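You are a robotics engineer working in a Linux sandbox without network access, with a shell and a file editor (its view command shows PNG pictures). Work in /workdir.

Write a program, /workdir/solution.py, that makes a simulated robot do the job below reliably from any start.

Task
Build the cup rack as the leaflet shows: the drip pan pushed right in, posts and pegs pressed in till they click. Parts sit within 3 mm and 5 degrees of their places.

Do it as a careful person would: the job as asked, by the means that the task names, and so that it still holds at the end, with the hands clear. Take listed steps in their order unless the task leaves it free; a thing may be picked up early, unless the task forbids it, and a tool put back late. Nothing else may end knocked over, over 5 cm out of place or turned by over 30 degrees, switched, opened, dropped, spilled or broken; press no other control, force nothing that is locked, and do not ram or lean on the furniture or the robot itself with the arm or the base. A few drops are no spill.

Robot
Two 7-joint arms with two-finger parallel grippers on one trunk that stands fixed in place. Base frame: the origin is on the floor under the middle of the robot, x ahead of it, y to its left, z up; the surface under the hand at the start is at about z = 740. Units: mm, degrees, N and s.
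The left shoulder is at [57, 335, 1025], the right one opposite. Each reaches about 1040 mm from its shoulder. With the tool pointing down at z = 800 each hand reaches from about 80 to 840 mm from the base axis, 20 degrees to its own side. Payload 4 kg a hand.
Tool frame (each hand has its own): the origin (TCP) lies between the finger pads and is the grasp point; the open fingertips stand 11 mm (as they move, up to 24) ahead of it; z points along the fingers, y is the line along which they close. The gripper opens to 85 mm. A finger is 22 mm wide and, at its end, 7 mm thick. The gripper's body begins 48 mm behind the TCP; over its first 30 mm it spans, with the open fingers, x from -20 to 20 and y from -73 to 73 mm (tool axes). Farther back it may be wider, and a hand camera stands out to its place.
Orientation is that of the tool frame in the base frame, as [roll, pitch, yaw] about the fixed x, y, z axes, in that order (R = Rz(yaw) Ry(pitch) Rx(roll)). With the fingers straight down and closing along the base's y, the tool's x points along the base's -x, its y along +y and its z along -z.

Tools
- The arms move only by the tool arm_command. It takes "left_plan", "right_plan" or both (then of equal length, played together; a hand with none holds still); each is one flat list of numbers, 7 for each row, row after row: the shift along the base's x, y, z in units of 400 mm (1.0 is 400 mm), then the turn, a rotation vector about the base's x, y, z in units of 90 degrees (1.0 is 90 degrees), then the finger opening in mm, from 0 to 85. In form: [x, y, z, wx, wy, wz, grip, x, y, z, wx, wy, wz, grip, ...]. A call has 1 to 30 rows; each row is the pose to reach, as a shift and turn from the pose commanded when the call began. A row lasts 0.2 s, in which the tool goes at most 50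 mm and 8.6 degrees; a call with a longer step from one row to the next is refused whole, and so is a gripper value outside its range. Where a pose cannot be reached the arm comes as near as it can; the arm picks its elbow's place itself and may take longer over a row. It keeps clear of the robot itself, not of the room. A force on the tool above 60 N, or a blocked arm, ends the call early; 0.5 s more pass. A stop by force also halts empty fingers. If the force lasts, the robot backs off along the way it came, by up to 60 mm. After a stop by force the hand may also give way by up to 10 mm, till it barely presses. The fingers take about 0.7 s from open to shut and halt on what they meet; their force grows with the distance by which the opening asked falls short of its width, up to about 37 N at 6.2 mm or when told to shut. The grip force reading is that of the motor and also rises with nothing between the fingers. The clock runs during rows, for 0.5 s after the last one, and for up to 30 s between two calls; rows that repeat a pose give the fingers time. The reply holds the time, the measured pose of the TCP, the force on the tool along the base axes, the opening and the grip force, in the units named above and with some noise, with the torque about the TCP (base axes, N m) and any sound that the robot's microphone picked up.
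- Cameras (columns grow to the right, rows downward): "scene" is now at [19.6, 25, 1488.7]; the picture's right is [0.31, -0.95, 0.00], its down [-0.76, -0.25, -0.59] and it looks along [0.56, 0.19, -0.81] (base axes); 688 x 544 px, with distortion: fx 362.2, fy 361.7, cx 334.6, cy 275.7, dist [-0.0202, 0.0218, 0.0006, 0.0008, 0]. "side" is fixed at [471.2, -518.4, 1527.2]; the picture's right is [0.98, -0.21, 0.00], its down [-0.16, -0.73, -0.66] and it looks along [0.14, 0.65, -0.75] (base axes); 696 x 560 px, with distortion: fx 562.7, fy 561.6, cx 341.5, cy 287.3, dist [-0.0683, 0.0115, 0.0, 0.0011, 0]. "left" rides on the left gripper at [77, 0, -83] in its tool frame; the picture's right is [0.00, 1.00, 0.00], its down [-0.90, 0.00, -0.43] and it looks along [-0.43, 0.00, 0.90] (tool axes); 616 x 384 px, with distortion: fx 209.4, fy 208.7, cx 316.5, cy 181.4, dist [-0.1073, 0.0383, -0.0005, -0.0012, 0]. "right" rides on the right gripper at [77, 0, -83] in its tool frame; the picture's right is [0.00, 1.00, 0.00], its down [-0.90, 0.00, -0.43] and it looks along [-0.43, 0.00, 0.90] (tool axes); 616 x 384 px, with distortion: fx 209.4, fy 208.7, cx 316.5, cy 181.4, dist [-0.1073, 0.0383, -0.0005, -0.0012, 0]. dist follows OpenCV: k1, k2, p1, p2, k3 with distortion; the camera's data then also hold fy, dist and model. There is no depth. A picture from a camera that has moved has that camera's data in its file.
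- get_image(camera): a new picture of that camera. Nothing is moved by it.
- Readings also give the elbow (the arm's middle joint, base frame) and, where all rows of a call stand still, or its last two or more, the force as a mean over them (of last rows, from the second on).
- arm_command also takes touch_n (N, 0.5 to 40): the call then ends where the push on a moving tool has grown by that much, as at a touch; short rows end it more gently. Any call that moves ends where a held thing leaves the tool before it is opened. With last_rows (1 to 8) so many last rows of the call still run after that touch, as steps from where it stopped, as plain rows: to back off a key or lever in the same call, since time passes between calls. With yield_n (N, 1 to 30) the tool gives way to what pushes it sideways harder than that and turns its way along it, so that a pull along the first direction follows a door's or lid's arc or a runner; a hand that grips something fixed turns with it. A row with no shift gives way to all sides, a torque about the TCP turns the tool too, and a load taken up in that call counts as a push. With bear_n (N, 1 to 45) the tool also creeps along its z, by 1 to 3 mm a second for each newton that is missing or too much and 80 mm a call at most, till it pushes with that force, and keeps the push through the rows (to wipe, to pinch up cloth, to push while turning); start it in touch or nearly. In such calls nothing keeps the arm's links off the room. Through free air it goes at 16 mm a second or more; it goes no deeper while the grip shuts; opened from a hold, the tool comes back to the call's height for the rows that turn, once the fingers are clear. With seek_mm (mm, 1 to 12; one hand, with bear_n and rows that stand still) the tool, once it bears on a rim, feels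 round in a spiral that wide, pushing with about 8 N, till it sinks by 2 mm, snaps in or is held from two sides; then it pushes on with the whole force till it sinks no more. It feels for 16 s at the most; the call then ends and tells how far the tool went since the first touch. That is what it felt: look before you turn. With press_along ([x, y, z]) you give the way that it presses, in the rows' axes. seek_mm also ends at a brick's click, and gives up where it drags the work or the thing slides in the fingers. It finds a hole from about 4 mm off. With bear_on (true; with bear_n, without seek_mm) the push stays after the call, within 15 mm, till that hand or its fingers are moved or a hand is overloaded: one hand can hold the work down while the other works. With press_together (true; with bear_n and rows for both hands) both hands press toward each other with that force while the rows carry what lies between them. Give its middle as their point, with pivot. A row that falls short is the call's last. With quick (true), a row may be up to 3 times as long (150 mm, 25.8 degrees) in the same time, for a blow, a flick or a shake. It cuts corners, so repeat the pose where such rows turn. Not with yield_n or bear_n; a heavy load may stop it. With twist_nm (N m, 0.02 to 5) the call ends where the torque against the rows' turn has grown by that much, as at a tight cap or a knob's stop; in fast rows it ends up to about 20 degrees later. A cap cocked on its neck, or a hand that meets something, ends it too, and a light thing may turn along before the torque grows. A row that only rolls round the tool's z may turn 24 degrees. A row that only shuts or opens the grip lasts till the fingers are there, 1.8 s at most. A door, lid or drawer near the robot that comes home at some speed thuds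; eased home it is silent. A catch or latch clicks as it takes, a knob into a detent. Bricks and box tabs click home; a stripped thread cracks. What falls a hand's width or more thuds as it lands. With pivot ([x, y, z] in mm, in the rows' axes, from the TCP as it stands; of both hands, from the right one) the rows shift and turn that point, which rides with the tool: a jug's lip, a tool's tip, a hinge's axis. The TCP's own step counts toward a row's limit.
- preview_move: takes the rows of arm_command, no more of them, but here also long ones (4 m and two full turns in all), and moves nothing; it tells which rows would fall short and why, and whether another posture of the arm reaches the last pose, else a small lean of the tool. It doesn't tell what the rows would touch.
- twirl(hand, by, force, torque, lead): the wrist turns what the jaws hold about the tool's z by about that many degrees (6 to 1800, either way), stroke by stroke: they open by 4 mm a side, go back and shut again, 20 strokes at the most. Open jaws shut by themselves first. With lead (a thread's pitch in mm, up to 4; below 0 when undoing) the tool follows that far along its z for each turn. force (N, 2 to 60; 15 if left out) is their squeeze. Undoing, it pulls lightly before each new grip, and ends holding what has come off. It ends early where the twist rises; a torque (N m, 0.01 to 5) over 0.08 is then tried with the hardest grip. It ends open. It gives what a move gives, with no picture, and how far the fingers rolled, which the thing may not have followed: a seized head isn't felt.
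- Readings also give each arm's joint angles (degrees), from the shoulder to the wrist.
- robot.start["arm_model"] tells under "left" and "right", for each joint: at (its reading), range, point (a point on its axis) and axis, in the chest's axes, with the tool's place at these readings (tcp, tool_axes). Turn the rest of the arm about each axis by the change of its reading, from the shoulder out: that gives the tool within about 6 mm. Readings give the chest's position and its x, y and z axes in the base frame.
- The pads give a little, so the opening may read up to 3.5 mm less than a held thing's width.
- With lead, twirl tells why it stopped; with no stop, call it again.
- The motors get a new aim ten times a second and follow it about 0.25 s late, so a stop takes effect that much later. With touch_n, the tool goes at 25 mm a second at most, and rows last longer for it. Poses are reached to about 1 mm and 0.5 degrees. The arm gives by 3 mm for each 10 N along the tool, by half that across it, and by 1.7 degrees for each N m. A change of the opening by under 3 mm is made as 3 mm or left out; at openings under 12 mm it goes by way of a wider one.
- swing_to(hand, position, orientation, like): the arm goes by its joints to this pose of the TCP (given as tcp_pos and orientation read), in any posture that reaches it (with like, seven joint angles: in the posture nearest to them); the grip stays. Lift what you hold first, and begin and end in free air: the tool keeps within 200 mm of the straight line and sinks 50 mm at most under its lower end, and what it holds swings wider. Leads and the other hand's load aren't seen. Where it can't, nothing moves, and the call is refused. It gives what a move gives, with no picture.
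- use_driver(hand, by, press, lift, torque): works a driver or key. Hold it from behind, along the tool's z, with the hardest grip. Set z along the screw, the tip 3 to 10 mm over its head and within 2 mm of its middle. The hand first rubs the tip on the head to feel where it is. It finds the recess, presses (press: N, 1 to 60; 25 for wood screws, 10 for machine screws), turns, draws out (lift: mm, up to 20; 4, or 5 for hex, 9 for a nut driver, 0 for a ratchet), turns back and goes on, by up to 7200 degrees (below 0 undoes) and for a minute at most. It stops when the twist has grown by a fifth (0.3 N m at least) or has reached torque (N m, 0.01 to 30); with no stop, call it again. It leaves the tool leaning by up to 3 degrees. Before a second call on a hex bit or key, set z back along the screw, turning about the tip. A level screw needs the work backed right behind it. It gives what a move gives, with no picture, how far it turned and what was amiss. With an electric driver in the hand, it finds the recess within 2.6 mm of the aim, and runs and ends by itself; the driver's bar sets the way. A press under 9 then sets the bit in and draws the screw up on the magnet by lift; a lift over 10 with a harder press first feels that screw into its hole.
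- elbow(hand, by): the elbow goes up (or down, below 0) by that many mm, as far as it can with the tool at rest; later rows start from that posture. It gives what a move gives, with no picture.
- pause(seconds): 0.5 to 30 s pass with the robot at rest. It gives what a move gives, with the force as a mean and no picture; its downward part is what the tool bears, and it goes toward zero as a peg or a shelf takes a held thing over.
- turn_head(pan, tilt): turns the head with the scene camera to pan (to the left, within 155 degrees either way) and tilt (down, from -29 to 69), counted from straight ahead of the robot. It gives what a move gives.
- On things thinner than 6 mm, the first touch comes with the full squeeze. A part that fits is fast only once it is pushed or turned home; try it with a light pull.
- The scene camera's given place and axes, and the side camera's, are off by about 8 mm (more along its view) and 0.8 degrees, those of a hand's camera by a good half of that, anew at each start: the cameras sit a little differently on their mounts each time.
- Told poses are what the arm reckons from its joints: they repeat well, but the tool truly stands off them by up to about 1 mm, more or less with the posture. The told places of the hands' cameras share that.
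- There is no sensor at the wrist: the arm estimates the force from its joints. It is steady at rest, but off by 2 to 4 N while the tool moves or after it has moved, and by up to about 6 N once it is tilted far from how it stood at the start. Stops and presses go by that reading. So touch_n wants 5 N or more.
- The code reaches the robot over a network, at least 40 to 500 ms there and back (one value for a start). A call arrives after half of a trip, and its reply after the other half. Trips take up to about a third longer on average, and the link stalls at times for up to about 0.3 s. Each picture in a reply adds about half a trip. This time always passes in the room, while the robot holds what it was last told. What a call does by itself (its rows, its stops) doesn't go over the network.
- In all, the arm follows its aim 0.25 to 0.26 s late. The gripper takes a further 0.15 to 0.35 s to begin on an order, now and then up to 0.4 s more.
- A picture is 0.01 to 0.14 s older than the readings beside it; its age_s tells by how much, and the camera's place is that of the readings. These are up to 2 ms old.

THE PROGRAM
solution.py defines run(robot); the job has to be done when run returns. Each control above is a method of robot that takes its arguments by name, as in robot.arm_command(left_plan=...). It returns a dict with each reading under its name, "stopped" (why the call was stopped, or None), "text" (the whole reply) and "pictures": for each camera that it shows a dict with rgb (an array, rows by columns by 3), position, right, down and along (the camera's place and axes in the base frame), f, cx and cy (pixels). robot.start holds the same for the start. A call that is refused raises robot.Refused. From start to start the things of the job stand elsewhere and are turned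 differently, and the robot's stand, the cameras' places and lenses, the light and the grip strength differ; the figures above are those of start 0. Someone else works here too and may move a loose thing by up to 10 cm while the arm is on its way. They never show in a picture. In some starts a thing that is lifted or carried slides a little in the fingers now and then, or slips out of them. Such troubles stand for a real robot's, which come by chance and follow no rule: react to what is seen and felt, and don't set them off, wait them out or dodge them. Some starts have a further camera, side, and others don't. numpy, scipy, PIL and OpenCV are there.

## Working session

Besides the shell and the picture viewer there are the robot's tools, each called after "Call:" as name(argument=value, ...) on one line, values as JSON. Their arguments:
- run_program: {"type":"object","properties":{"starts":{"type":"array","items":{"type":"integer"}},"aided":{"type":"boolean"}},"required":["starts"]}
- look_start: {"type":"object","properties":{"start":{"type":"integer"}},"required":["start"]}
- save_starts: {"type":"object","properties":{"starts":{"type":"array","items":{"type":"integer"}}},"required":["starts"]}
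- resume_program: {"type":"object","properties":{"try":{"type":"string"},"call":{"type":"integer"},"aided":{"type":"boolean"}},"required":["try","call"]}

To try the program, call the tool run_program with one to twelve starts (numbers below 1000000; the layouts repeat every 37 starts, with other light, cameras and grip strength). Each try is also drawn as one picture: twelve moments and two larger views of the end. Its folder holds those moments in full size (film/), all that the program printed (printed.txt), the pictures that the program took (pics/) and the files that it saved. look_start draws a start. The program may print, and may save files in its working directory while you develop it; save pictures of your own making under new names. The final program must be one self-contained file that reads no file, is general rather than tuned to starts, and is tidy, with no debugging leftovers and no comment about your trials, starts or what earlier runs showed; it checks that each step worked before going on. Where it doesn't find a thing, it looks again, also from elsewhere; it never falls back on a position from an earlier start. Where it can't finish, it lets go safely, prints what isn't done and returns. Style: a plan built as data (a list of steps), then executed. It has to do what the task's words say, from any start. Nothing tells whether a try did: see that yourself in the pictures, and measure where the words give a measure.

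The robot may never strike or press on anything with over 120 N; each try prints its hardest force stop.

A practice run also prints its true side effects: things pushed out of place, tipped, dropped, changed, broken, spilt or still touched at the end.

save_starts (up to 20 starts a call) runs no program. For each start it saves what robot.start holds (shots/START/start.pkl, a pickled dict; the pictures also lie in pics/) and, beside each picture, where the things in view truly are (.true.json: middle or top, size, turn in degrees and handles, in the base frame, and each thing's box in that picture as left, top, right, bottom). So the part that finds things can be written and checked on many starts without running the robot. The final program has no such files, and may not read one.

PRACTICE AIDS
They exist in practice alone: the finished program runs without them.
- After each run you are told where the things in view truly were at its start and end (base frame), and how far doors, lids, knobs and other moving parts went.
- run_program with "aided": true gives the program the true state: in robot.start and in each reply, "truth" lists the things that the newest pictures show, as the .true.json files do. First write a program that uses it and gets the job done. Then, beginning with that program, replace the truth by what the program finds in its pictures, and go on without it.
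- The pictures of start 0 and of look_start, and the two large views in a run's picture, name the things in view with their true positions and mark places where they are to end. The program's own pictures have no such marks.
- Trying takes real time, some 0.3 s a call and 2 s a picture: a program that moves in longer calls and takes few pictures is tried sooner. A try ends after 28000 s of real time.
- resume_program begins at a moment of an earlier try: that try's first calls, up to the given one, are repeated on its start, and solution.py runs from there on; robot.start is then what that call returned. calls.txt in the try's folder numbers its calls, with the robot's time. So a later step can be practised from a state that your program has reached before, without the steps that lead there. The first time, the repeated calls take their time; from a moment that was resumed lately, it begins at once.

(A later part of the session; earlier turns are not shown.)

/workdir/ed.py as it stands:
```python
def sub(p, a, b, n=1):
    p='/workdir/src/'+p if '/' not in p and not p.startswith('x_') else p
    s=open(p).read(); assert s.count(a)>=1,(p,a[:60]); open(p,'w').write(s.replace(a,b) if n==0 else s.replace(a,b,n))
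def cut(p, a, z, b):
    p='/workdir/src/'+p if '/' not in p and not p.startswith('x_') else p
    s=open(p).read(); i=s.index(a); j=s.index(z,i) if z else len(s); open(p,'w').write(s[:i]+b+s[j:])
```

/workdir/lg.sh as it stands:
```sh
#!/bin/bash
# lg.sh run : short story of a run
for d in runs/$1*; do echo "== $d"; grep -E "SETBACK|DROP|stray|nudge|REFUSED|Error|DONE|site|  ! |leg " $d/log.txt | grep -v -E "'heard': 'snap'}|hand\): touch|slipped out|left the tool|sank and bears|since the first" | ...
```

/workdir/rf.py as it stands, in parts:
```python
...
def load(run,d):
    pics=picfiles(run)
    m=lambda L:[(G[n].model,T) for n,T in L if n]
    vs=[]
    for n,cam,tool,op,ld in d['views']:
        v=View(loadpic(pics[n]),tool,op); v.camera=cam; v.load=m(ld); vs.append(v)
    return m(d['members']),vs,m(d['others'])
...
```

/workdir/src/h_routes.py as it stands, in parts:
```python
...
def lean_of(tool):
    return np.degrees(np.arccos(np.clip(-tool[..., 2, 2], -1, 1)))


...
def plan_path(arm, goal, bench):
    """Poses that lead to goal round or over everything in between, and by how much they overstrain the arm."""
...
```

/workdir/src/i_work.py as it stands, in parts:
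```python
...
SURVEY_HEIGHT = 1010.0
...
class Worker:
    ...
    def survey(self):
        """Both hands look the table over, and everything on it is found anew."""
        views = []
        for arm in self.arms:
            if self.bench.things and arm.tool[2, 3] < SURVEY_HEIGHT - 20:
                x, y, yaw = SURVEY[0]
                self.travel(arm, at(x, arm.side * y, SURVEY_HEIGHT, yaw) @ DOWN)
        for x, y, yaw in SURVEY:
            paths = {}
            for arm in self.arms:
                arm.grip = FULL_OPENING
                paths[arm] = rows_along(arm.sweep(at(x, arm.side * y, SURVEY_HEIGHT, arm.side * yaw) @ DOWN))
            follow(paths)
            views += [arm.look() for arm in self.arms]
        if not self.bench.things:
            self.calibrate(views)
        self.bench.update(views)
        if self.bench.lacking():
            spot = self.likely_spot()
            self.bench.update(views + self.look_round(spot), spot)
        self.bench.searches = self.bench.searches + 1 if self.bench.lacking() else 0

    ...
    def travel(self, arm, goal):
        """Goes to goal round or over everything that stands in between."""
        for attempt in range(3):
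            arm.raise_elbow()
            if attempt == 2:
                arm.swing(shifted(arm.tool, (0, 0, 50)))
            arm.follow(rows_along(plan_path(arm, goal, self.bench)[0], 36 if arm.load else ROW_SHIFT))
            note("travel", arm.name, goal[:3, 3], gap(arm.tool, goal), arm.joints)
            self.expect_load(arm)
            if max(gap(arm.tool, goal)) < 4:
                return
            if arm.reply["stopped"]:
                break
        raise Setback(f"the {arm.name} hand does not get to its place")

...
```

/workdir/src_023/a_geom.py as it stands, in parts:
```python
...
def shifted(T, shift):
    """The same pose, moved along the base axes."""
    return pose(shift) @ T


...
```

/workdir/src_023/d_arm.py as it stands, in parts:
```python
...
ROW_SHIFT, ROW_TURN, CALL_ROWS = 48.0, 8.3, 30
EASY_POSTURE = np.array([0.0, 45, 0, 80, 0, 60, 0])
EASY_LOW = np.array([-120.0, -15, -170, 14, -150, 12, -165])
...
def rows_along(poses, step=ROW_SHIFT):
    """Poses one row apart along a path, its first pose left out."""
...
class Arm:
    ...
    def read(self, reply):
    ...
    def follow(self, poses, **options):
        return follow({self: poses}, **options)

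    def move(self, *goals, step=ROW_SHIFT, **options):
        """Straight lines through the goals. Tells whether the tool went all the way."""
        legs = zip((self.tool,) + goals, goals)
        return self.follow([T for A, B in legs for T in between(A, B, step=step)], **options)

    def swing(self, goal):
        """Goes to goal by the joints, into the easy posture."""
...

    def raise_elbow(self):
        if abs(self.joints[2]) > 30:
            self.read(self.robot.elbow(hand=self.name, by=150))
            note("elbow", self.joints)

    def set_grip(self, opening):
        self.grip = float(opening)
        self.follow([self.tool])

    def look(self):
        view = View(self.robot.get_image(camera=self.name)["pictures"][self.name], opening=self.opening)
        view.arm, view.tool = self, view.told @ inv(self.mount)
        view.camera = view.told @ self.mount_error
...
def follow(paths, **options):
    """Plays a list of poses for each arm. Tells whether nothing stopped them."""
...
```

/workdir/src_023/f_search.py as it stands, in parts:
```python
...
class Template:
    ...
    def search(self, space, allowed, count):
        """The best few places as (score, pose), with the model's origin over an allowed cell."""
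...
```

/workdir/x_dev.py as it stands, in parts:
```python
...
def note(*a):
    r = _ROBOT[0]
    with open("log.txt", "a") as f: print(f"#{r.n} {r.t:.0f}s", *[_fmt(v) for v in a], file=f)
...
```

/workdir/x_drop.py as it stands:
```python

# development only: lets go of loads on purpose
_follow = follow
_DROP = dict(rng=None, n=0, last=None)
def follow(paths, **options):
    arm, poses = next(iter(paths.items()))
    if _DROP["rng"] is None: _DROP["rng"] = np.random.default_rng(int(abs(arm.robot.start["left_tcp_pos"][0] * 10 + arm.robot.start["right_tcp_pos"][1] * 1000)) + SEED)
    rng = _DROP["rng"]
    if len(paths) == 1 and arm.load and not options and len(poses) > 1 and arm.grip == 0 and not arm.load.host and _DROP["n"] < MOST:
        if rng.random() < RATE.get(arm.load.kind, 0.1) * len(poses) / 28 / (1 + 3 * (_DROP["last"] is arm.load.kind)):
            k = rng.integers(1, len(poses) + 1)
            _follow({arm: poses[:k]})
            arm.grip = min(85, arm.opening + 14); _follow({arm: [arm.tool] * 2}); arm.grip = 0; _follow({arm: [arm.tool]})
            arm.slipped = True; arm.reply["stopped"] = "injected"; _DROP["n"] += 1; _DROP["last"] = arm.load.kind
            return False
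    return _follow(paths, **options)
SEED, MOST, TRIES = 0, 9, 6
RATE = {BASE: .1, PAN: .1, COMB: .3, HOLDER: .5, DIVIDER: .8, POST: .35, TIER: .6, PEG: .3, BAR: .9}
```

Call:
run_program(starts=[19,20,58,61,62,64,65,67,49,51], aided=true)

```text
start 19: the program ran to its end; ended at 1025 s after 534 calls; force stops 0; side effects: none; picture: runs/026_start19/film.png
truly, at the start (base frame, mm): cup rack base middle [544.0, 203.0, 768.0], turned 56.0 degrees; drip pan middle [722.0, -107.0, 755.0], turned -91.0 degrees; saucer comb middle [676.0, 593.0, 763.0], turned -72.0 degrees; chopstick holder middle [774.0, -266.0, 780.0], turned -79.0 degrees; divider middle [584.0, 17.0, 789.0], turned -92.0 degrees; upper tier middle [402.0, 512.0, 752.0], turned 129.0 degrees; carrying bar middle [711.0, 306.0, 757.0], turned 172.0 degrees; carrying bar middle [726.0, 140.0, 757.0], turned 167.0 degrees; rack post middle [597.0, -49.0, 816.0], turned 93.0 degrees; rack post middle [600.0, -109.0, 816.0], turned 93.0 degrees; rack post middle [603.0, -169.0, 816.0], turned 93.0 degrees; rack post middle [606.0, -229.0, 816.0], turned 93.0 degrees; cup peg middle [490.0, -52.0, 748.0], turned 168.0 degrees; cup peg middle [501.0, -147.0, 748.0], turned -134.0 degrees; cup peg middle [553.0, -275.0, 748.0], turned -95.0 degrees; post block middle [580.0, -140.0, 752.0], turned -87.0 degrees
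truly, at the end (base frame, mm): cup rack base middle [303.0, 50.0, 768.0], turned 93.0 degrees; drip pan middle [318.0, 51.0, 759.0], turned 93.0 degrees; saucer comb middle [302.0, 51.0, 791.0], turned -86.0 degrees; chopstick holder middle [294.0, 169.0, 785.0], turned 93.0 degrees; divider middle [294.0, 174.0, 794.0], turned -87.0 degrees; upper tier middle [302.0, 50.0, 893.0], turned 93.0 degrees; carrying bar middle [296.0, 158.0, 922.0], turned 94.0 degrees; carrying bar middle [309.0, -58.0, 922.0], turned 94.0 degrees; rack post middle [251.0, -61.0, 848.0], turned -87.0 degrees; rack post middle [354.0, 162.0, 848.0], turned -86.0 degrees; rack post middle [367.0, -54.0, 848.0], turned -94.0 degrees; rack post middle [238.0, 155.0, 848.0], turned -87.0 degrees; cup peg middle [299.0, 110.0, 919.0], turned 87.0 degrees; cup peg middle [302.0, 50.0, 919.0], turned -145.0 degrees; cup peg middle [306.0, -10.0, 919.0], turned 105.0 degrees; sealing ring middle [544.0, -495.0, 754.0], turned 90.0 degrees

start 20: the program ran to its end; ended at 926 s after 461 calls; force stops 0; side effects: none; picture: runs/026_start20/film.png
truly, at the start (base frame, mm): cup rack base middle [533.0, 282.0, 768.0], turned -94.0 degrees; drip pan middle [749.0, -76.0, 755.0], turned 8.0 degrees; saucer comb middle [870.0, 566.0, 763.0], turned 180.0 degrees; chopstick holder middle [834.0, -235.0, 780.0], turned -76.0 degrees; divider middle [652.0, 150.0, 789.0], turned -94.0 degrees; upper tier middle [569.0, 555.0, 752.0], turned -3.0 degrees; carrying bar middle [742.0, 434.0, 757.0], turned 178.0 degrees; carrying bar middle [711.0, 266.0, 757.0], turned -151.0 degrees; rack post middle [616.0, -24.0, 816.0], turned 83.0 degrees; rack post middle [608.0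, -83.0, 816.0], turned 83.0 degrees; rack post middle [601.0, -143.0, 816.0], turned 83.0 degrees; rack post middle [593.0, -202.0, 816.0], turned 83.0 degrees; cup peg middle [465.0, -69.0, 748.0], turned 148.0 degrees; cup peg middle [473.0, -124.0, 748.0], turned -130.0 degrees; cup peg middle [464.0, -207.0, 748.0], turned -54.0 degrees; post block middle [583.0, -110.0, 752.0], turned -97.0 degrees
truly, at the end (base frame, mm): cup rack base middle [338.0, 141.0, 768.0], turned 90.0 degrees; drip pan middle [354.0, 141.0, 759.0], turned 90.0 degrees; saucer comb middle [338.0, 141.0, 791.0], turned -90.0 degrees; chopstick holder middle [338.0, 261.0, 785.0], turned 90.0 degrees; divider middle [337.0, 265.0, 794.0], turned -90.0 degrees; upper tier middle [339.0, 141.0, 893.0], turned -90.0 degrees; carrying bar middle [339.0, 249.0, 922.0], turned -90.0 degrees; carrying bar middle [337.0, 33.0, 922.0], turned -90.0 degrees; rack post middle [281.0, 250.0, 848.0], turned -90.0 degrees; rack post middle [280.0, 34.0, 848.0], turned -90.0 degrees; rack post middle [397.0, 249.0, 848.0], turned 30.0 degrees; rack post middle [396.0, 33.0, 848.0], turned -90.0 degrees; cup peg middle [339.0, 201.0, 919.0], turned 81.0 degrees; cup peg middle [339.0, 141.0, 919.0], turned 79.0 degrees; cup peg middle [338.0, 81.0, 919.0], turned 83.0 degrees; sealing ring middle [544.0, -445.0, 754.0], turned 90.0 degrees

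start 58: the program ran to its end; ended at 1300 s after 558 calls; force stops 0; side effects: none; picture: runs/026_start58/film.png
truly, at the start (base frame, mm): cup rack base middle [612.0, 227.0, 768.0], turned -100.0 degrees; drip pan middle [682.0, -94.0, 755.0], turned -96.0 degrees; saucer comb middle [760.0, 565.0, 763.0], turned 50.0 degrees; chopstick holder middle [832.0, -171.0, 780.0], turned -87.0 degrees; divider middle [556.0, 14.0, 789.0], turned -113.0 degrees; upper tier middle [500.0, 478.0, 752.0], turned 1.0 degrees; carrying bar middle [734.0, 250.0, 757.0], turned 0.0 degrees; carrying bar middle [432.0, 130.0, 757.0], turned -76.0 degrees; rack post middle [563.0, -96.0, 816.0], turned 82.0 degrees; rack post middle [555.0, -155.0, 816.0], turned 82.0 degrees; rack post middle [547.0, -215.0, 816.0], turned 82.0 degrees; rack post middle [539.0, -274.0, 816.0], turned 82.0 degrees; cup peg middle [466.0, 11.0, 748.0], turned 151.0 degrees; cup peg middle [437.0, -142.0, 748.0], turned -165.0 degrees; cup peg middle [446.0, -251.0, 748.0], turned -107.0 degrees; post block middle [529.0, -182.0, 752.0], turned -98.0 degrees
truly, at the end (base frame, mm): cup rack base middle [318.0, 160.0, 768.0], turned 90.0 degrees; drip pan middle [333.0, 160.0, 759.0], turned 90.0 degrees; saucer comb middle [319.0, 160.0, 791.0], turned -91.0 degrees; chopstick holder middle [319.0, 280.0, 785.0], turned 90.0 degrees; divider middle [318.0, 284.0, 794.0], turned -90.0 degrees; upper tier middle [319.0, 160.0, 893.0], turned 90.0 degrees; carrying bar middle [319.0, 268.0, 922.0], turned -90.0 degrees; carrying bar middle [318.0, 52.0, 922.0], turned -90.0 degrees; rack post middle [259.0, 53.0, 848.0], turned -90.0 degrees; rack post middle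 [375.0, 52.0, 848.0], turned 41.0 degrees; rack post middle [261.0, 269.0, 848.0], turned -150.0 degrees; rack post middle [377.0, 268.0, 848.0], turned -180.0 degrees; cup peg middle [319.0, 220.0, 919.0], turned 78.0 degrees; cup peg middle [319.0, 160.0, 919.0], turned -137.0 degrees; cup peg middle [318.0, 100.0, 919.0], turned 78.0 degrees; sealing ring middle [544.0, -495.0, 754.0], turned 90.0 degrees

start 61: the program ran to its end; ended at 839 s after 427 calls; force stops 0; side effects: none; picture: runs/026_start61/film.png
truly, at the start (base frame, mm): cup rack base middle [579.0, 215.0, 768.0], turned 90.0 degrees; drip pan middle [809.0, -124.0, 755.0], turned -86.0 degrees; saucer comb middle [895.0, 522.0, 763.0], turned 179.0 degrees; chopstick holder middle [758.0, -262.0, 780.0], turned -90.0 degrees; divider middle [688.0, 4.0, 789.0], turned -75.0 degrees; upper tier middle [559.0, 487.0, 752.0], turned -141.0 degrees; carrying bar middle [686.0, 136.0, 757.0], turned 179.0 degrees; carrying bar middle [784.0, 172.0, 757.0], turned -162.0 degrees; rack post middle [659.0, -67.0, 816.0], turned 90.0 degrees; rack post middle [659.0, -127.0, 816.0], turned 90.0 degrees; rack post middle [659.0, -187.0, 816.0], turned 90.0 degrees; rack post middle [659.0, -247.0, 816.0], turned 90.0 degrees; cup peg middle [613.0, -97.0, 782.0], turned 90.0 degrees; cup peg middle [480.0, -130.0, 748.0], turned -128.0 degrees; cup peg middle [507.0, -244.0, 748.0], turned 111.0 degrees; sealing ring middle [594.0, -345.0, 754.0], turned 90.0 degrees
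truly, at the end (base frame, mm): cup rack base middle [397.0, 100.0, 768.0], turned 81.0 degrees; drip pan middle [412.0, 98.0, 759.0], turned 81.0 degrees; saucer comb middle [399.0, 100.0, 791.0], turned -99.0 degrees; chopstick holder middle [416.0, 219.0, 785.0], turned 81.0 degrees; divider middle [417.0, 222.0, 794.0], turned 81.0 degrees; upper tier middle [398.0, 100.0, 893.0], turned -99.0 degrees; carrying bar middle [415.0, 207.0, 922.0], turned -99.0 degrees; carrying bar middle [380.0, -6.0, 922.0], turned -99.0 degrees; rack post middle [322.0, 3.0, 848.0], turned -99.0 degrees; rack post middle [358.0, 216.0, 848.0], turned -100.0 degrees; rack post middle [437.0, -16.0, 848.0], turned -99.0 degrees; rack post middle [472.0, 198.0, 848.0], turned -99.0 degrees; cup peg middle [408.0, 159.0, 919.0], turned 87.0 degrees; cup peg middle [388.0, 41.0, 919.0], turned 73.0 degrees; cup peg middle [398.0, 100.0, 919.0], turned 97.0 degrees; sealing ring middle [594.0, -495.0, 754.0], turned 90.0 degrees

start 62: the program ran to its end; ended at 775 s after 398 calls; force stops 0; side effects: none; picture: runs/026_start62/film.png
truly, at the start (base frame, mm): cup rack base middle [496.0, 228.0, 768.0], turned -47.0 degrees; drip pan middle [773.0, -126.0, 755.0], turned -89.0 degrees; saucer comb middle [841.0, 578.0, 763.0], turned -122.0 degrees; chopstick holder middle [721.0, -272.0, 780.0], turned -87.0 degrees; divider middle [509.0, 26.0, 789.0], turned -81.0 degrees; upper tier middle [632.0, 548.0, 752.0], turned 93.0 degrees; carrying bar middle [707.0, 243.0, 757.0], turned 169.0 degrees; carrying bar middle [669.0, 55.0, 757.0], turned 175.0 degrees; rack post middle [591.0, -50.0, 816.0], turned 90.0 degrees; rack post middle [591.0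, -110.0, 816.0], turned 90.0 degrees; rack post middle [591.0, -170.0, 816.0], turned 90.0 degrees; rack post middle [591.0, -230.0, 816.0], turned 90.0 degrees; cup peg middle [478.0, -92.0, 748.0], turned 87.0 degrees; cup peg middle [439.0, -164.0, 748.0], turned 148.0 degrees; cup peg middle [478.0, -189.0, 748.0], turned -155.0 degrees; post block middle [569.0, -140.0, 752.0], turned -90.0 degrees
truly, at the end (base frame, mm): cup rack base middle [427.0, 123.0, 768.0], turned -129.0 degrees; drip pan middle [416.0, 134.0, 759.0], turned -129.0 degrees; saucer comb middle [428.0, 124.0, 791.0], turned 51.0 degrees; chopstick holder middle [351.0, 32.0, 785.0], turned -129.0 degrees; divider middle [348.0, 29.0, 794.0], turned 51.0 degrees; upper tier middle [428.0, 124.0, 893.0], turned -129.0 degrees; carrying bar middle [359.0, 41.0, 922.0], turned -129.0 degrees; carrying bar middle [497.0, 207.0, 922.0], turned -129.0 degrees; rack post middle [404.0, 3.0, 848.0], turned 51.0 degrees; rack post middle [451.0, 244.0, 848.0], turned 51.0 degrees; rack post middle [314.0, 77.0, 848.0], turned 58.0 degrees; rack post middle [541.0, 170.0, 848.0], turned 171.0 degrees; cup peg middle [467.0, 170.0, 919.0], turned -135.0 degrees; cup peg middle [428.0, 124.0, 919.0], turned -138.0 degrees; cup peg middle [390.0, 77.0, 919.0], turned -119.0 degrees; sealing ring middle [544.0, -495.0, 754.0], turned 90.0 degrees

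start 64: the program ran to its end; ended at 1214 s after 588 calls; force stops 0; side effects: none; picture: runs/026_start64/film.png
truly, at the start (base frame, mm): cup rack base middle [629.0, 205.0, 768.0], turned -91.0 degrees; drip pan middle [724.0, -115.0, 755.0], turned -90.0 degrees; saucer comb middle [871.0, 473.0, 763.0], turned -173.0 degrees; chopstick holder middle [721.0, -276.0, 780.0], turned -87.0 degrees; divider middle [424.0, 142.0, 789.0], turned -81.0 degrees; upper tier middle [547.0, 521.0, 752.0], turned 65.0 degrees; carrying bar middle [431.0, 298.0, 757.0], turned 90.0 degrees; carrying bar middle [755.0, 269.0, 757.0], turned 170.0 degrees; rack post middle [609.0, -80.0, 816.0], turned 71.0 degrees; rack post middle [589.0, -137.0, 816.0], turned 71.0 degrees; rack post middle [569.0, -193.0, 816.0], turned 71.0 degrees; rack post middle [549.0, -250.0, 816.0], turned 71.0 degrees; cup peg middle [469.0, -87.0, 748.0], turned -97.0 degrees; cup peg middle [503.0, -128.0, 748.0], turned 165.0 degrees; cup peg middle [444.0, -156.0, 748.0], turned 44.0 degrees; post block middle [558.0, -158.0, 752.0], turned -109.0 degrees
truly, at the end (base frame, mm): cup rack base middle [444.0, -58.0, 768.0], turned -121.0 degrees; drip pan middle [431.0, -49.0, 759.0], turned -121.0 degrees; saucer comb middle [446.0, -57.0, 791.0], turned 59.0 degrees; chopstick holder middle [384.0, -161.0, 785.0], turned -121.0 degrees; divider middle [382.0, -165.0, 794.0], turned 60.0 degrees; upper tier middle [445.0, -58.0, 893.0], turned -121.0 degrees; carrying bar middle [389.0, -151.0, 922.0], turned -121.0 degrees; carrying bar middle [500.0, 35.0, 922.0], turned 59.0 degrees; rack post middle [449.0, 65.0, 848.0], turned 59.0 degrees; rack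 post middle [339.0, -121.0, 848.0], turned 60.0 degrees; rack post middle [439.0, -180.0, 848.0], turned 59.0 degrees; rack post middle [549.0, 6.0, 848.0], turned 60.0 degrees; cup peg middle [414.0, -110.0, 919.0], turned -132.0 degrees; cup peg middle [445.0, -58.0, 919.0], turned -114.0 degrees; cup peg middle [475.0, -6.0, 919.0], turned 68.0 degrees; sealing ring middle [544.0, -495.0, 754.0], turned 90.0 degrees

start 65: the program ran to its end; ended at 777 s after 414 calls; force stops 0; side effects: none; picture: runs/026_start65/film.png
truly, at the start (base frame, mm): cup rack base middle [546.0, 196.0, 768.0], turned -36.0 degrees; drip pan middle [843.0, -149.0, 755.0], turned 7.0 degrees; saucer comb middle [808.0, 539.0, 763.0], turned -68.0 degrees; chopstick holder middle [672.0, -269.0, 780.0], turned -86.0 degrees; divider middle [534.0, 15.0, 789.0], turned -90.0 degrees; upper tier middle [537.0, 491.0, 752.0], turned -107.0 degrees; carrying bar middle [719.0, 262.0, 757.0], turned 176.0 degrees; carrying bar middle [642.0, 19.0, 757.0], turned -81.0 degrees; rack post middle [591.0, -50.0, 816.0], turned 90.0 degrees; rack post middle [591.0, -110.0, 816.0], turned 90.0 degrees; rack post middle [591.0, -170.0, 816.0], turned 90.0 degrees; rack post middle [591.0, -230.0, 816.0], turned 90.0 degrees; cup peg middle [472.0, -81.0, 748.0], turned 39.0 degrees; cup peg middle [511.0, -157.0, 748.0], turned -175.0 degrees; cup peg middle [540.0, -264.0, 748.0], turned -125.0 degrees; post block middle [569.0, -140.0, 752.0], turned -90.0 degrees
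truly, at the end (base frame, mm): cup rack base middle [423.0, 120.0, 768.0], turned -141.0 degrees; drip pan middle [414.0, 132.0, 759.0], turned -141.0 degrees; saucer comb middle [423.0, 121.0, 791.0], turned -141.0 degrees; chopstick holder middle [330.0, 45.0, 785.0], turned -141.0 degrees; divider middle [326.0, 42.0, 794.0], turned -140.0 degrees; upper tier middle [423.0, 120.0, 893.0], turned 39.0 degrees; carrying bar middle [340.0, 52.0, 922.0], turned -141.0 degrees; carrying bar middle [507.0, 189.0, 922.0], turned -141.0 degrees; rack post middle [544.0, 143.0, 848.0], turned 40.0 degrees; rack post middle [303.0, 96.0, 848.0], turned 40.0 degrees; rack post middle [377.0, 6.0, 848.0], turned 40.0 degrees; rack post middle [470.0, 233.0, 848.0], turned 159.0 degrees; cup peg middle [377.0, 82.0, 919.0], turned -152.0 degrees; cup peg middle [470.0, 158.0, 919.0], turned -131.0 degrees; cup peg middle [423.0, 120.0, 919.0], turned -153.0 degrees; sealing ring middle [544.0, -495.0, 754.0], turned 90.0 degrees

start 67: the program ran to its end; ended at 701 s after 363 calls; force stops 0; side effects: none; picture: runs/026_start67/film.png
truly, at the start (base frame, mm): cup rack base middle [449.0, 153.0, 768.0], turned 125.0 degrees; drip pan middle [737.0, -246.0, 755.0], turned -105.0 degrees; saucer comb middle [774.0, 464.0, 763.0], turned -81.0 degrees; chopstick holder middle [445.0, -208.0, 780.0], turned 132.0 degrees; divider middle [494.0, -51.0, 789.0], turned -71.0 degrees; upper tier middle [516.0, 448.0, 752.0], turned -21.0 degrees; carrying bar middle [678.0, 205.0, 757.0], turned 151.0 degrees; carrying bar middle [620.0, -61.0, 757.0], turned -93.0 degrees; rack post middle [597.0, -179.0, 816.0], turned 93.0 degrees; rack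 post middle [601.0, -239.0, 816.0], turned 93.0 degrees; rack post middle [604.0, -299.0, 816.0], turned 93.0 degrees; rack post middle [608.0, -359.0, 816.0], turned 93.0 degrees; cup peg middle [479.0, -110.0, 748.0], turned 49.0 degrees; cup peg middle [490.0, -230.0, 748.0], turned -78.0 degrees; cup peg middle [560.0, -332.0, 782.0], turned 93.0 degrees; slotted block middle [494.0, -51.0, 752.0], turned -71.0 degrees
truly, at the end (base frame, mm): cup rack base middle [358.0, 121.0, 768.0], turned 80.0 degrees; drip pan middle [374.0, 118.0, 759.0], turned 80.0 degrees; saucer comb middle [359.0, 121.0, 791.0], turned -100.0 degrees; chopstick holder middle [379.0, 239.0, 785.0], turned 80.0 degrees; divider middle [379.0, 243.0, 794.0], turned 80.0 degrees; upper tier middle [359.0, 121.0, 893.0], turned -100.0 degrees; carrying bar middle [378.0, 227.0, 922.0], turned 80.0 degrees; carrying bar middle [340.0, 15.0, 922.0], turned -100.0 degrees; rack post middle [320.0, 237.0, 848.0], turned -100.0 degrees; rack post middle [282.0, 25.0, 848.0], turned -100.0 degrees; rack post middle [434.0, 217.0, 848.0], turned -100.0 degrees; rack post middle [396.0, 4.0, 848.0], turned -100.0 degrees; cup peg middle [349.0, 62.0, 919.0], turned 93.0 degrees; cup peg middle [359.0, 121.0, 919.0], turned -23.0 degrees; cup peg middle [370.0, 180.0, 919.0], turned -103.0 degrees; sealing ring middle [544.0, -595.0, 754.0], turned 90.0 degrees

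start 49: the program ran to its end; ended at 872 s after 418 calls; force stops 0; side effects: none; picture: runs/026_start49/film.png
truly, at the start (base frame, mm): cup rack base middle [576.0, 195.0, 768.0], turned -14.0 degrees; drip pan middle [724.0, -115.0, 755.0], turned -90.0 degrees; saucer comb middle [833.0, 546.0, 763.0], turned -95.0 degrees; chopstick holder middle [760.0, -250.0, 780.0], turned -94.0 degrees; divider middle [549.0, 46.0, 789.0], turned -107.0 degrees; upper tier middle [539.0, 450.0, 752.0], turned -57.0 degrees; carrying bar middle [749.0, 276.0, 757.0], turned 177.0 degrees; carrying bar middle [752.0, 74.0, 757.0], turned 176.0 degrees; rack post middle [596.0, -88.0, 816.0], turned 94.0 degrees; rack post middle [600.0, -148.0, 816.0], turned 94.0 degrees; rack post middle [603.0, -208.0, 816.0], turned 94.0 degrees; rack post middle [607.0, -267.0, 816.0], turned 94.0 degrees; cup peg middle [480.0, 6.0, 748.0], turned -103.0 degrees; cup peg middle [484.0, -104.0, 748.0], turned 162.0 degrees; cup peg middle [500.0, -206.0, 748.0], turned 179.0 degrees; slotted block middle [549.0, 46.0, 752.0], turned -107.0 degrees
truly, at the end (base frame, mm): cup rack base middle [422.0, 224.0, 768.0], turned -31.0 degrees; drip pan middle [416.0, 210.0, 759.0], turned -31.0 degrees; saucer comb middle [423.0, 224.0, 791.0], turned 150.0 degrees; chopstick holder middle [526.0, 164.0, 785.0], turned -31.0 degrees; divider middle [530.0, 162.0, 794.0], turned 150.0 degrees; upper tier middle [423.0, 224.0, 893.0], turned 149.0 degrees; carrying bar middle [516.0, 169.0, 922.0], turned 149.0 degrees; carrying bar middle [330.0, 279.0, 922.0], turned 149.0 degrees; rack post middle [359.0, 329.0, 848.0], turned 150.0 degrees; rack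 post middle [300.0, 229.0, 848.0], turned 150.0 degrees; rack post middle [486.0, 119.0, 848.0], turned 150.0 degrees; rack post middle [545.0, 219.0, 848.0], turned 180.0 degrees; cup peg middle [423.0, 224.0, 919.0], turned 161.0 degrees; cup peg middle [371.0, 254.0, 919.0], turned 39.0 degrees; cup peg middle [475.0, 193.0, 919.0], turned -54.0 degrees; sealing ring middle [544.0, -495.0, 754.0], turned 90.0 degrees

start 51: the program ran to its end; ended at 1399 s after 691 calls; force stops 0; side effects: none; picture: runs/026_start51/film.png
truly, at the start (base frame, mm): cup rack base middle [714.0, 255.0, 768.0], turned -97.0 degrees; drip pan middle [790.0, -93.0, 755.0], turned 1.0 degrees; saucer comb middle [848.0, 587.0, 763.0], turned 2.0 degrees; chopstick holder middle [744.0, -218.0, 780.0], turned -92.0 degrees; divider middle [600.0, 82.0, 789.0], turned -89.0 degrees; upper tier middle [591.0, 555.0, 752.0], turned -34.0 degrees; carrying bar middle [466.0, 269.0, 757.0], turned -65.0 degrees; carrying bar middle [727.0, 37.0, 757.0], turned 85.0 degrees; rack post middle [611.0, -63.0, 816.0], turned 58.0 degrees; rack post middle [580.0, -114.0, 816.0], turned 58.0 degrees; rack post middle [548.0, -165.0, 816.0], turned 58.0 degrees; rack post middle [517.0, -216.0, 816.0], turned 58.0 degrees; cup peg middle [525.0, 0.0, 748.0], turned 58.0 degrees; cup peg middle [493.0, -102.0, 748.0], turned 169.0 degrees; cup peg middle [465.0, -138.0, 748.0], turned 157.0 degrees; post block middle [545.0, -128.0, 752.0], turned -122.0 degrees
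truly, at the end (base frame, mm): cup rack base middle [340.0, 139.0, 768.0], turned 90.0 degrees; drip pan middle [356.0, 139.0, 759.0], turned 90.0 degrees; saucer comb middle [340.0, 139.0, 791.0], turned 90.0 degrees; chopstick holder middle [340.0, 259.0, 785.0], turned 90.0 degrees; divider middle [340.0, 264.0, 794.0], turned -91.0 degrees; upper tier middle [340.0, 140.0, 893.0], turned -90.0 degrees; carrying bar middle [341.0, 247.0, 922.0], turned -90.0 degrees; carrying bar middle [340.0, 32.0, 922.0], turned 90.0 degrees; rack post middle [399.0, 247.0, 848.0], turned -30.0 degrees; rack post middle [398.0, 31.0, 848.0], turned -97.0 degrees; rack post middle [283.0, 248.0, 848.0], turned -180.0 degrees; rack post middle [282.0, 32.0, 848.0], turned -90.0 degrees; cup peg middle [341.0, 200.0, 919.0], turned -124.0 degrees; cup peg middle [340.0, 80.0, 919.0], turned 98.0 degrees; cup peg middle [340.0, 140.0, 919.0], turned 78.0 degrees; sealing ring middle [594.0, -445.0, 754.0], turned 90.0 degrees
```

```bash
cd /workdir; ./lg.sh 026 120 | awk '/^==/{n=0} n++<16'; grep -h " rss" runs/026*/log.txt | awk '{printf "%s ", $6}'
```

```text
== runs/026_start19

  #21 site 13 [340 120] 90 | 
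  #34 ! reach (row 6: joint 1 at its end (1 is at the shoulder); short by 31 mm and 5 degrees)'} | 
  #36 ! reach (row 1: joint 1 at its end (1 is at the shoulder); short by 29 mm and 5 degrees)'} | 
  #38 REFUSED swing_to it found no way there; nothing moved | 
  #39 ! reach (row 1: joint 1 at its end (1 is at the shoulder); short by 26 mm and 4 degrees)'} | 
  #39 X left hand does not get to its place | 
  #43 ! reach (row 1: joint 1 at its end (1 is at the shoulder); short by 5 mm and 1 degrees)'} | 
  #45 ! reach (row 1: joint 1 at its end (1 is at the shoulder); short by 4 mm and 0 degrees)'} | 
  #68 site 13 [340 120] 90 | 
  #73 ! reach (row 2: joint 1 at its end (1 is at the shoulder); short by 28 mm and 4 degrees)'} | 
  #75 ! reach (row 1: joint 1 at its end (1 is at the shoulder); short by 36 mm and 4 degrees)'} | 
  #79 site 8 [348 129] 91 | base .
  #87 DROP drip pan [692 -126 900] [721 -107 740] | ..drip .sauc .chop .divi .post .post .post .post .uppe ...peg ...peg ...peg .carr .carr 
== runs/026_start20

  #21 site 13 [340 140] 90 | 
  #31 DROP base [498 196 786] [533 282 740] | 
  #56 site 13 [340 140] 90 | base ..drip ..sauc ..chop .divi .post .post .post .post .uppe ..peg ..peg ...peg .carr .carr 
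== runs/026_start49

  #21 site 26 [420 220] -30 | base ..drip .sauc .chop .divi .post .post .post .post .uppe ..peg .
  #263 X peg is not where it was | ..peg ..peg .carr .carr 
== runs/026_start51

  #21 site 60 [340 140] 90 | base ..drip ..sauc .chop .divi .post .post .
  #199 DROP post [534 65 759] [579 -113 744] | .post .
  #249 X post is not where it was | 
  #289 stray peg 0 0 [525 -0 748] [-1 -0 -0] | 
  #289 stray post 0 1 [494 88 749] [0 -0 -0] | ..post .uppe ...peg .
  #387 nudge [474 -87 767] [454 -132 767] | ..
  #444 DROP peg [504 103 771] [502 103 749] | .
  #481 DROP peg [506 92 769] [503 92 749] | ..peg ...peg .
  #603 DROP carrying bar [491 238 933] [350 -139 740] | .carr .carr 
== runs/026_start58

  #21 site 44 [320 160] 90 | base ..drip .sauc ..chop .divi .post .post .post .
  #210 DROP post [434 -25 780] [554 -155 744] | 
  #250 stray peg 0 0 [436 -143 749] [-0 0 0] | 
  #250 stray post 0 0 [378 -113 750] [-0 0 -0] | ...post .uppe ..peg .
  #352 X peg is not where it was | ..peg ..
  #433 DROP peg [455 79 756] [484 104 749] | ..peg .carr .carr 
== runs/026_start61

  #21 site 14 [400 100] 80 | base .drip .
  #66 DROP saucer comb [780 468 790] [894 521 740] | ..sauc ..chop .divi .post .post .post .post .uppe .peg ..peg ..peg .carr .carr 
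== runs/026_start62

  #21 site 14 [420 120] -130 | base .drip .sauc .
  #82 DROP chopstick holder [335 14 797] [720 -270 740] | .chop .divi .post .post .post .post .uppe ..peg ..peg ..peg .carr .carr 
== runs/026_start64

  #21 site 76 [440 -60] -120 | base .drip .
  #108 DROP saucer comb [648 73 773] [871 473 740] | .sauc .chop .divi .post .post .post .post .uppe ..peg ...
  #361 DROP peg [524 132 753] [558 98 740] | ...peg .
  #445 X fingers do not get hold of the peg | ...peg .carr .carr 
== runs/026_start65

  #21 site 14 [420 120] -140 | base ..drip .sauc .chop .divi .post .post .post .post .uppe ..peg ...peg ...peg .carr .carr 
== runs/026_start67

  #21 site 11 [360 120] 80 | base .drip .sauc .chop .divi .post .post .post .post .uppe .peg ..peg ...peg .carr .carr 
368 369 369 556 551 355 368 369 368 368 
```

```bash
cd /workdir; awk '{n=substr($1,2)+0} n>=21&&n<=90' runs/026_start19/log.txt | grep -E "travel|elbow|path|lower|SETB|DROP|site" | cut -c1-170
```

```text
#21 18s    path 334.46 0 214.00 817.42
#21 18s    path 483.53 0 210.00 841.42
#21 18s    path 255.35 1.15 212 817.42
#21 18s    path 280.82 0 212 858.91
#21 18s    path 326.23 0 212 817.42
#21 18s    path 122.77 0 204 817.42
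#21 18s    path 125.25 0 204 817.42
#21 18s site 13.28 [340.0 120.0] 90.00
#21 18s    path 334.46 0 214.00 817.42
#21 18s    path 439.28 0 430.55 1040.00
#23 54s travel right [440.0 -620.0 1040.0] (0.64 0.10) [-49.6 25.1 -19.1 76.9 8.1 79.3 120.7]
#24 56s elbow [170.1 -35.6 143.4 70.3 20.7 80.4 -114.6]
#24 56s    path 66.93 0 204 1009.50
#26 68s travel left [578.6 153.9 853.1] (0.67 0.14) [171.1 -63.6 106.5 86.8 74.8 86.3 51.8]
#29 71s lower [0.0 0.1 -0.7] [2.4 1.2 3.2]
#33 75s elbow [174.2 -57.3 124.5 88.4 66.5 70.4 55.9]
#33 75s    path 331.97 0 212.00 818.40
#34 78s travel left [396.9 115.5 812.1] (30.64 5.38) [175.5 -75.3 92.9 103.9 75.5 99.7 -3.0]
#35 78s elbow [175.4 -74.3 94.0 103.9 74.9 98.3 -2.6]
#35 78s    path 55.83 0 204 812.11
#36 79s travel left [396.9 115.5 812.1] (28.97 4.94) [175.3 -74.3 93.9 104.0 74.6 98.2 -3.0]
#37 80s elbow [175.3 -73.6 94.7 104.0 74.2 97.3 -2.7]
#38 80s    path 52.76 0 204 812.11
#39 81s travel left [396.9 115.5 812.1] (26.40 3.96) [175.3 -72.8 95.5 104.7 73.6 96.1 -4.0]
#39 81s SETBACK the left hand does not get to its place
#41 83s elbow [175.3 -72.8 95.5 104.7 73.7 96.1 -4.0]
#41 83s    path 26.19 0 204 812.23
#42 84s travel left [407.1 125.6 812.2] (2.94 0.66) [175.3 -75.5 92.2 105.2 73.5 99.7 -10.3]
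#43 85s lower [-2.4 -1.0 -16.7] [2.9 0.6 -1.4]
#46 88s elbow [175.5 -71.0 95.2 104.5 70.3 96.1 -8.3]
#46 88s    path 162.53 0.89 208 1010.00
#46 88s    path 162.53 0.89 208 1010.00
#47 92s travel left [380.0 230.0 1010.0] (0.49 0.14) [141.8 -55.9 65.0 108.2 49.4 99.1 98.7]
#68 111s    path 38.22 0 204 817.42
#68 111s    path 95.48 0 204 832.90
#68 111s    path 121.86 11.51 204 817.42
#68 111s    path 115.64 0 204 863.08
#68 111s    path 50.96 0 204 817.42
#68 111s    path 48.12 0 204 841.42
#68 111s    path 100.05 0 204 832.90
#68 111s site 13.30 [340.0 120.0] 90.00
#68 111s    path 38.22 0 204 817.42
#68 111s    path 439.17 0 430.35 1040.00
#70 126s travel right [440.0 -620.0 1040.0] (0.64 0.62) [-45.2 24.3 -12.3 77.3 5.2 78.8 122.5]
#71 127s elbow [174.5 -34.0 152.7 70.0 15.1 79.6 -110.6]
#71 127s    path 231.98 0 208 1009.90
#73 134s travel left [411.3 110.2 853.1] (88.66 4.43) [175.5 -57.3 92.8 93.4 56.7 101.2 -2.4]
#74 135s elbow [175.5 -56.1 94.3 93.2 55.8 100.1 -1.3]
#74 135s    path 7.56 0 204 942.00
#75 136s travel left [411.3 110.2 853.1] (78.46 3.78) [175.3 -59.1 91.6 95.0 58.7 101.1 -3.6]
#76 137s elbow [175.3 -57.6 93.5 95.0 57.6 99.5 -2.5]
#77 144s    path 7.36 0 204 981.40
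#78 145s travel left [411.3 110.2 853.1] (0.45 0.39) [40.3 35.1 -0.2 98.9 14.0 57.9 39.7]
#79 145s    path 1.00 0 204 817.42
#79 145s    path 84.97 0 204 832.90
#79 145s    path 116.71 11.81 204 817.42
#79 145s    path 114.10 0 204 863.23
#79 145s    path 44.95 0 204 817.42
#79 145s    path 41.58 0 204 841.42
#79 145s    path 90.68 0 204 832.90
#79 145s site 8.38 [348.1 129.5] 91.39
#79 145s    path 2996.00 0 268.83 941.85
#79 145s    path 3532.18 0 364.51 940.43
#79 145s    path 350.40 0 341.90 879.87
#80 155s travel left [705.8 -21.5 828.1] (1.25 0.23) [39.0 61.0 19.3 50.0 -10.2 56.9 -26.2]
#83 159s lower [-0.1 -0.1 -0.2] [1.2 2.1 1.5]
#86 161s    path 3538.48 0 362.48 943.66
#87 163s travel left [455.1 -241.4 789.3] (350.60 110.32) [37.3 56.4 16.3 39.4 -8.6 69.8 -18.4]
#87 163s DROP drip pan [692.4 -126.8 900.1] [721.3 -107.2 740.0]
#87 163s SETBACK the drip pan has slipped out of the fingers
```

```bash
cd /workdir; python3 - <<'E'
import pickle,glob,re
for f in sorted(glob.glob('shots/*/start.pkl'),key=lambda p:int(p.split('/')[1])):
    s=pickle.load(open(f,'rb'))
    for h in ('left','right'):
        j=s[h+'_joint angles']
        if abs(j[2])>75 or j[1]<5: print(f.split('/')[1],h,[round(x) for x in j],[round(x) for x in s[h+'_tcp_pos']])
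for f in sorted(glob.glob('runs/02[1-6]*/log.txt')):
    n=0;tot=0;first=None
    for l in open(f):
        m=re.search(r'travel (\w+) .*\) \[(.*)\]',l)
        if m:
            j=[float(x) for x in m[2].split()]; tot+=1
            if abs(j[2])>70: n+=1; first=first or l[:110].strip()
    if n: print(f.split('/')[1],n,tot,first)
E
```

```text
3 right [-45, 38, -87, 92, 38, 87, 136] [454, -298, 1037]
16 right [-40, 31, -79, 83, 30, 90, 143] [464, -282, 1082]
19 left [139, -44, 82, 85, 44, 99, 129] [475, 265, 1076]
021_start23 1 69 #398 862s travel left [450.6 -91.7 812.5] (0.64 0.24) [-12.3 92.9 -80.4 79.6 30.1 52.4 79.9]
021_start32 1 74 #173 357s travel right [380.0 -230.0 1010.0] (0.95 0.30) [-43.8 26.8 -85.3 105.6 27.9 73.7 130.6]
021_start34 1 51 #37 81s travel left [440.0 620.0 1040.0] (0.66 0.41) [-73.3 39.7 -70.1 75.8 36.6 88.5 97.4]
022_start0 2 57 #37 81s travel left [440.0 620.0 1040.0] (0.90 0.58) [-75.2 46.0 -81.7 75.5 45.0 94.2 91.5]
022_start10 3 57 #391 892s travel left [307.1 300.0 994.0] (0.87 0.09) [-76.4 29.5 -94.4 115.3 14.5 70.7 95.0]
022_start3 1 58 #302 569s travel left [554.3 -25.0 809.0] (0.89 0.32) [75.8 82.7 74.5 50.4 -28.9 83.9 -93.7]
022_start7 1 55 #246 508s travel right [540.0 22.6 812.7] (0.63 0.44) [-13.9 92.7 -79.8 61.3 24.7 69.9 90.8]
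023_start11 1 58 #232 478s travel left [579.8 52.5 811.0] (0.54 0.24) [78.0 87.1 73.1 60.4 -16.2 74.3 -96.3]
023_start13 1 57 #280 631s travel right [502.2 -142.4 819.0] (0.37 0.42) [69.8 69.4 70.3 80.3 -32.7 76.8 -95.7]
023_start14 1 87 #229 500s travel left [403.6 251.2 940.3] (0.88 0.26) [-47.9 23.1 -85.9 127.9 53.0 46.6 104.1]
023_start15 2 56 #37 86s travel left [440.0 620.0 1040.0] (0.95 0.32) [-74.9 45.3 -80.4 75.6 44.3 93.4 91.7]
023_start16 1 55 #313 699s travel left [523.6 -23.8 809.0] (1.63 0.41) [80.7 80.9 72.5 58.1 -26.8 80.3 -94.5]
023_start4 2 60 #55 117s travel left [440.0 620.0 1040.0] (0.86 0.37) [-74.4 42.9 -76.1 75.6 41.0 91.2 94.5]
026_start19 7 75 #26 68s travel left [578.6 153.9 853.1] (0.67 0.14) [171.1 -63.6 106.5 86.8 74.8 86.3 51.8]
026_start20 3 60 #35 86s travel left [380.0 230.0 1010.0] (0.22 0.25) [-42.6 35.6 -94.3 105.4 36.2 79.9 120.3]
026_start51 1 92 #251 480s travel right [380.0 -230.0 1010.0] (0.78 0.14) [-39.7 44.5 -102.1 105.3 43.2 87.4 110.3]
026_start58 4 76 #60 143s travel left [612.4 177.1 798.9] (0.73 0.30) [65.5 72.4 72.4 84.0 -41.4 55.6 -59.0]
026_start64 1 77 #113 256s travel left [380.0 230.0 1010.0] (1.08 0.54) [-42.4 34.6 -93.2 105.4 35.6 79.5 120.9]
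```

```bash
cd /workdir; python3 - <<'E'
from ed import *
cut('d_arm.py','    def raise_elbow(self):','    def set_grip','''    def raise_elbow(self):
        """Keeps the links high. An empty arm that is turned over at the shoulder is swung back."""
        if not self.load and (self.joints[1] < -20 or abs(self.joints[0]) > 120):
            high = shifted(self.tool, (0, 0, max(0, SWING_HEIGHT - self.tool[2, 3])))
            self.move(high)
            self.swing(high)
            note("turned back", self.joints)
        if abs(self.joints[2]) > 30:
            self.read(self.robot.elbow(hand=self.name, by=150))
            note("elbow", self.joints)

''')
sub('d_arm.py','''EASY_POSTURE =''','''SWING_HEIGHT = 1080.0
EASY_POSTURE =''')
sub('i_work.py','''            arm.follow(rows_along(plan_path(arm, goal, self.bench)[0], 36 if arm.load else ROW_SHIFT))
''','''            rows = rows_along(plan_path(arm, goal, self.bench)[0], 36 if arm.load else ROW_SHIFT)
            leaning = max(lean_of(arm.tool), lean_of(goal)) > 35      # then the elbow tends to sink on the way
            for stretch in np.array_split(rows, leaning * len(rows) // 9 + 1):
                if not arm.follow(list(stretch)):
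                    break
                if leaning:
                    arm.raise_elbow()
''')
sub('i_work.py','''        for arm in self.arms:
            if self.bench.things and arm.tool[2, 3] < SURVEY_HEIGHT - 20:
''','''        for arm in self.arms:
            arm.raise_elbow()
            if self.bench.things and arm.tool[2, 3] < SURVEY_HEIGHT - 20:
''')
E
sed -i 's/^SEED, MOST, TRIES = .*/SEED, MOST = 1, 7/' x_drop.py; ./mk.sh x_dev.py x_drop.py
```

```text
2476 solution.py
```

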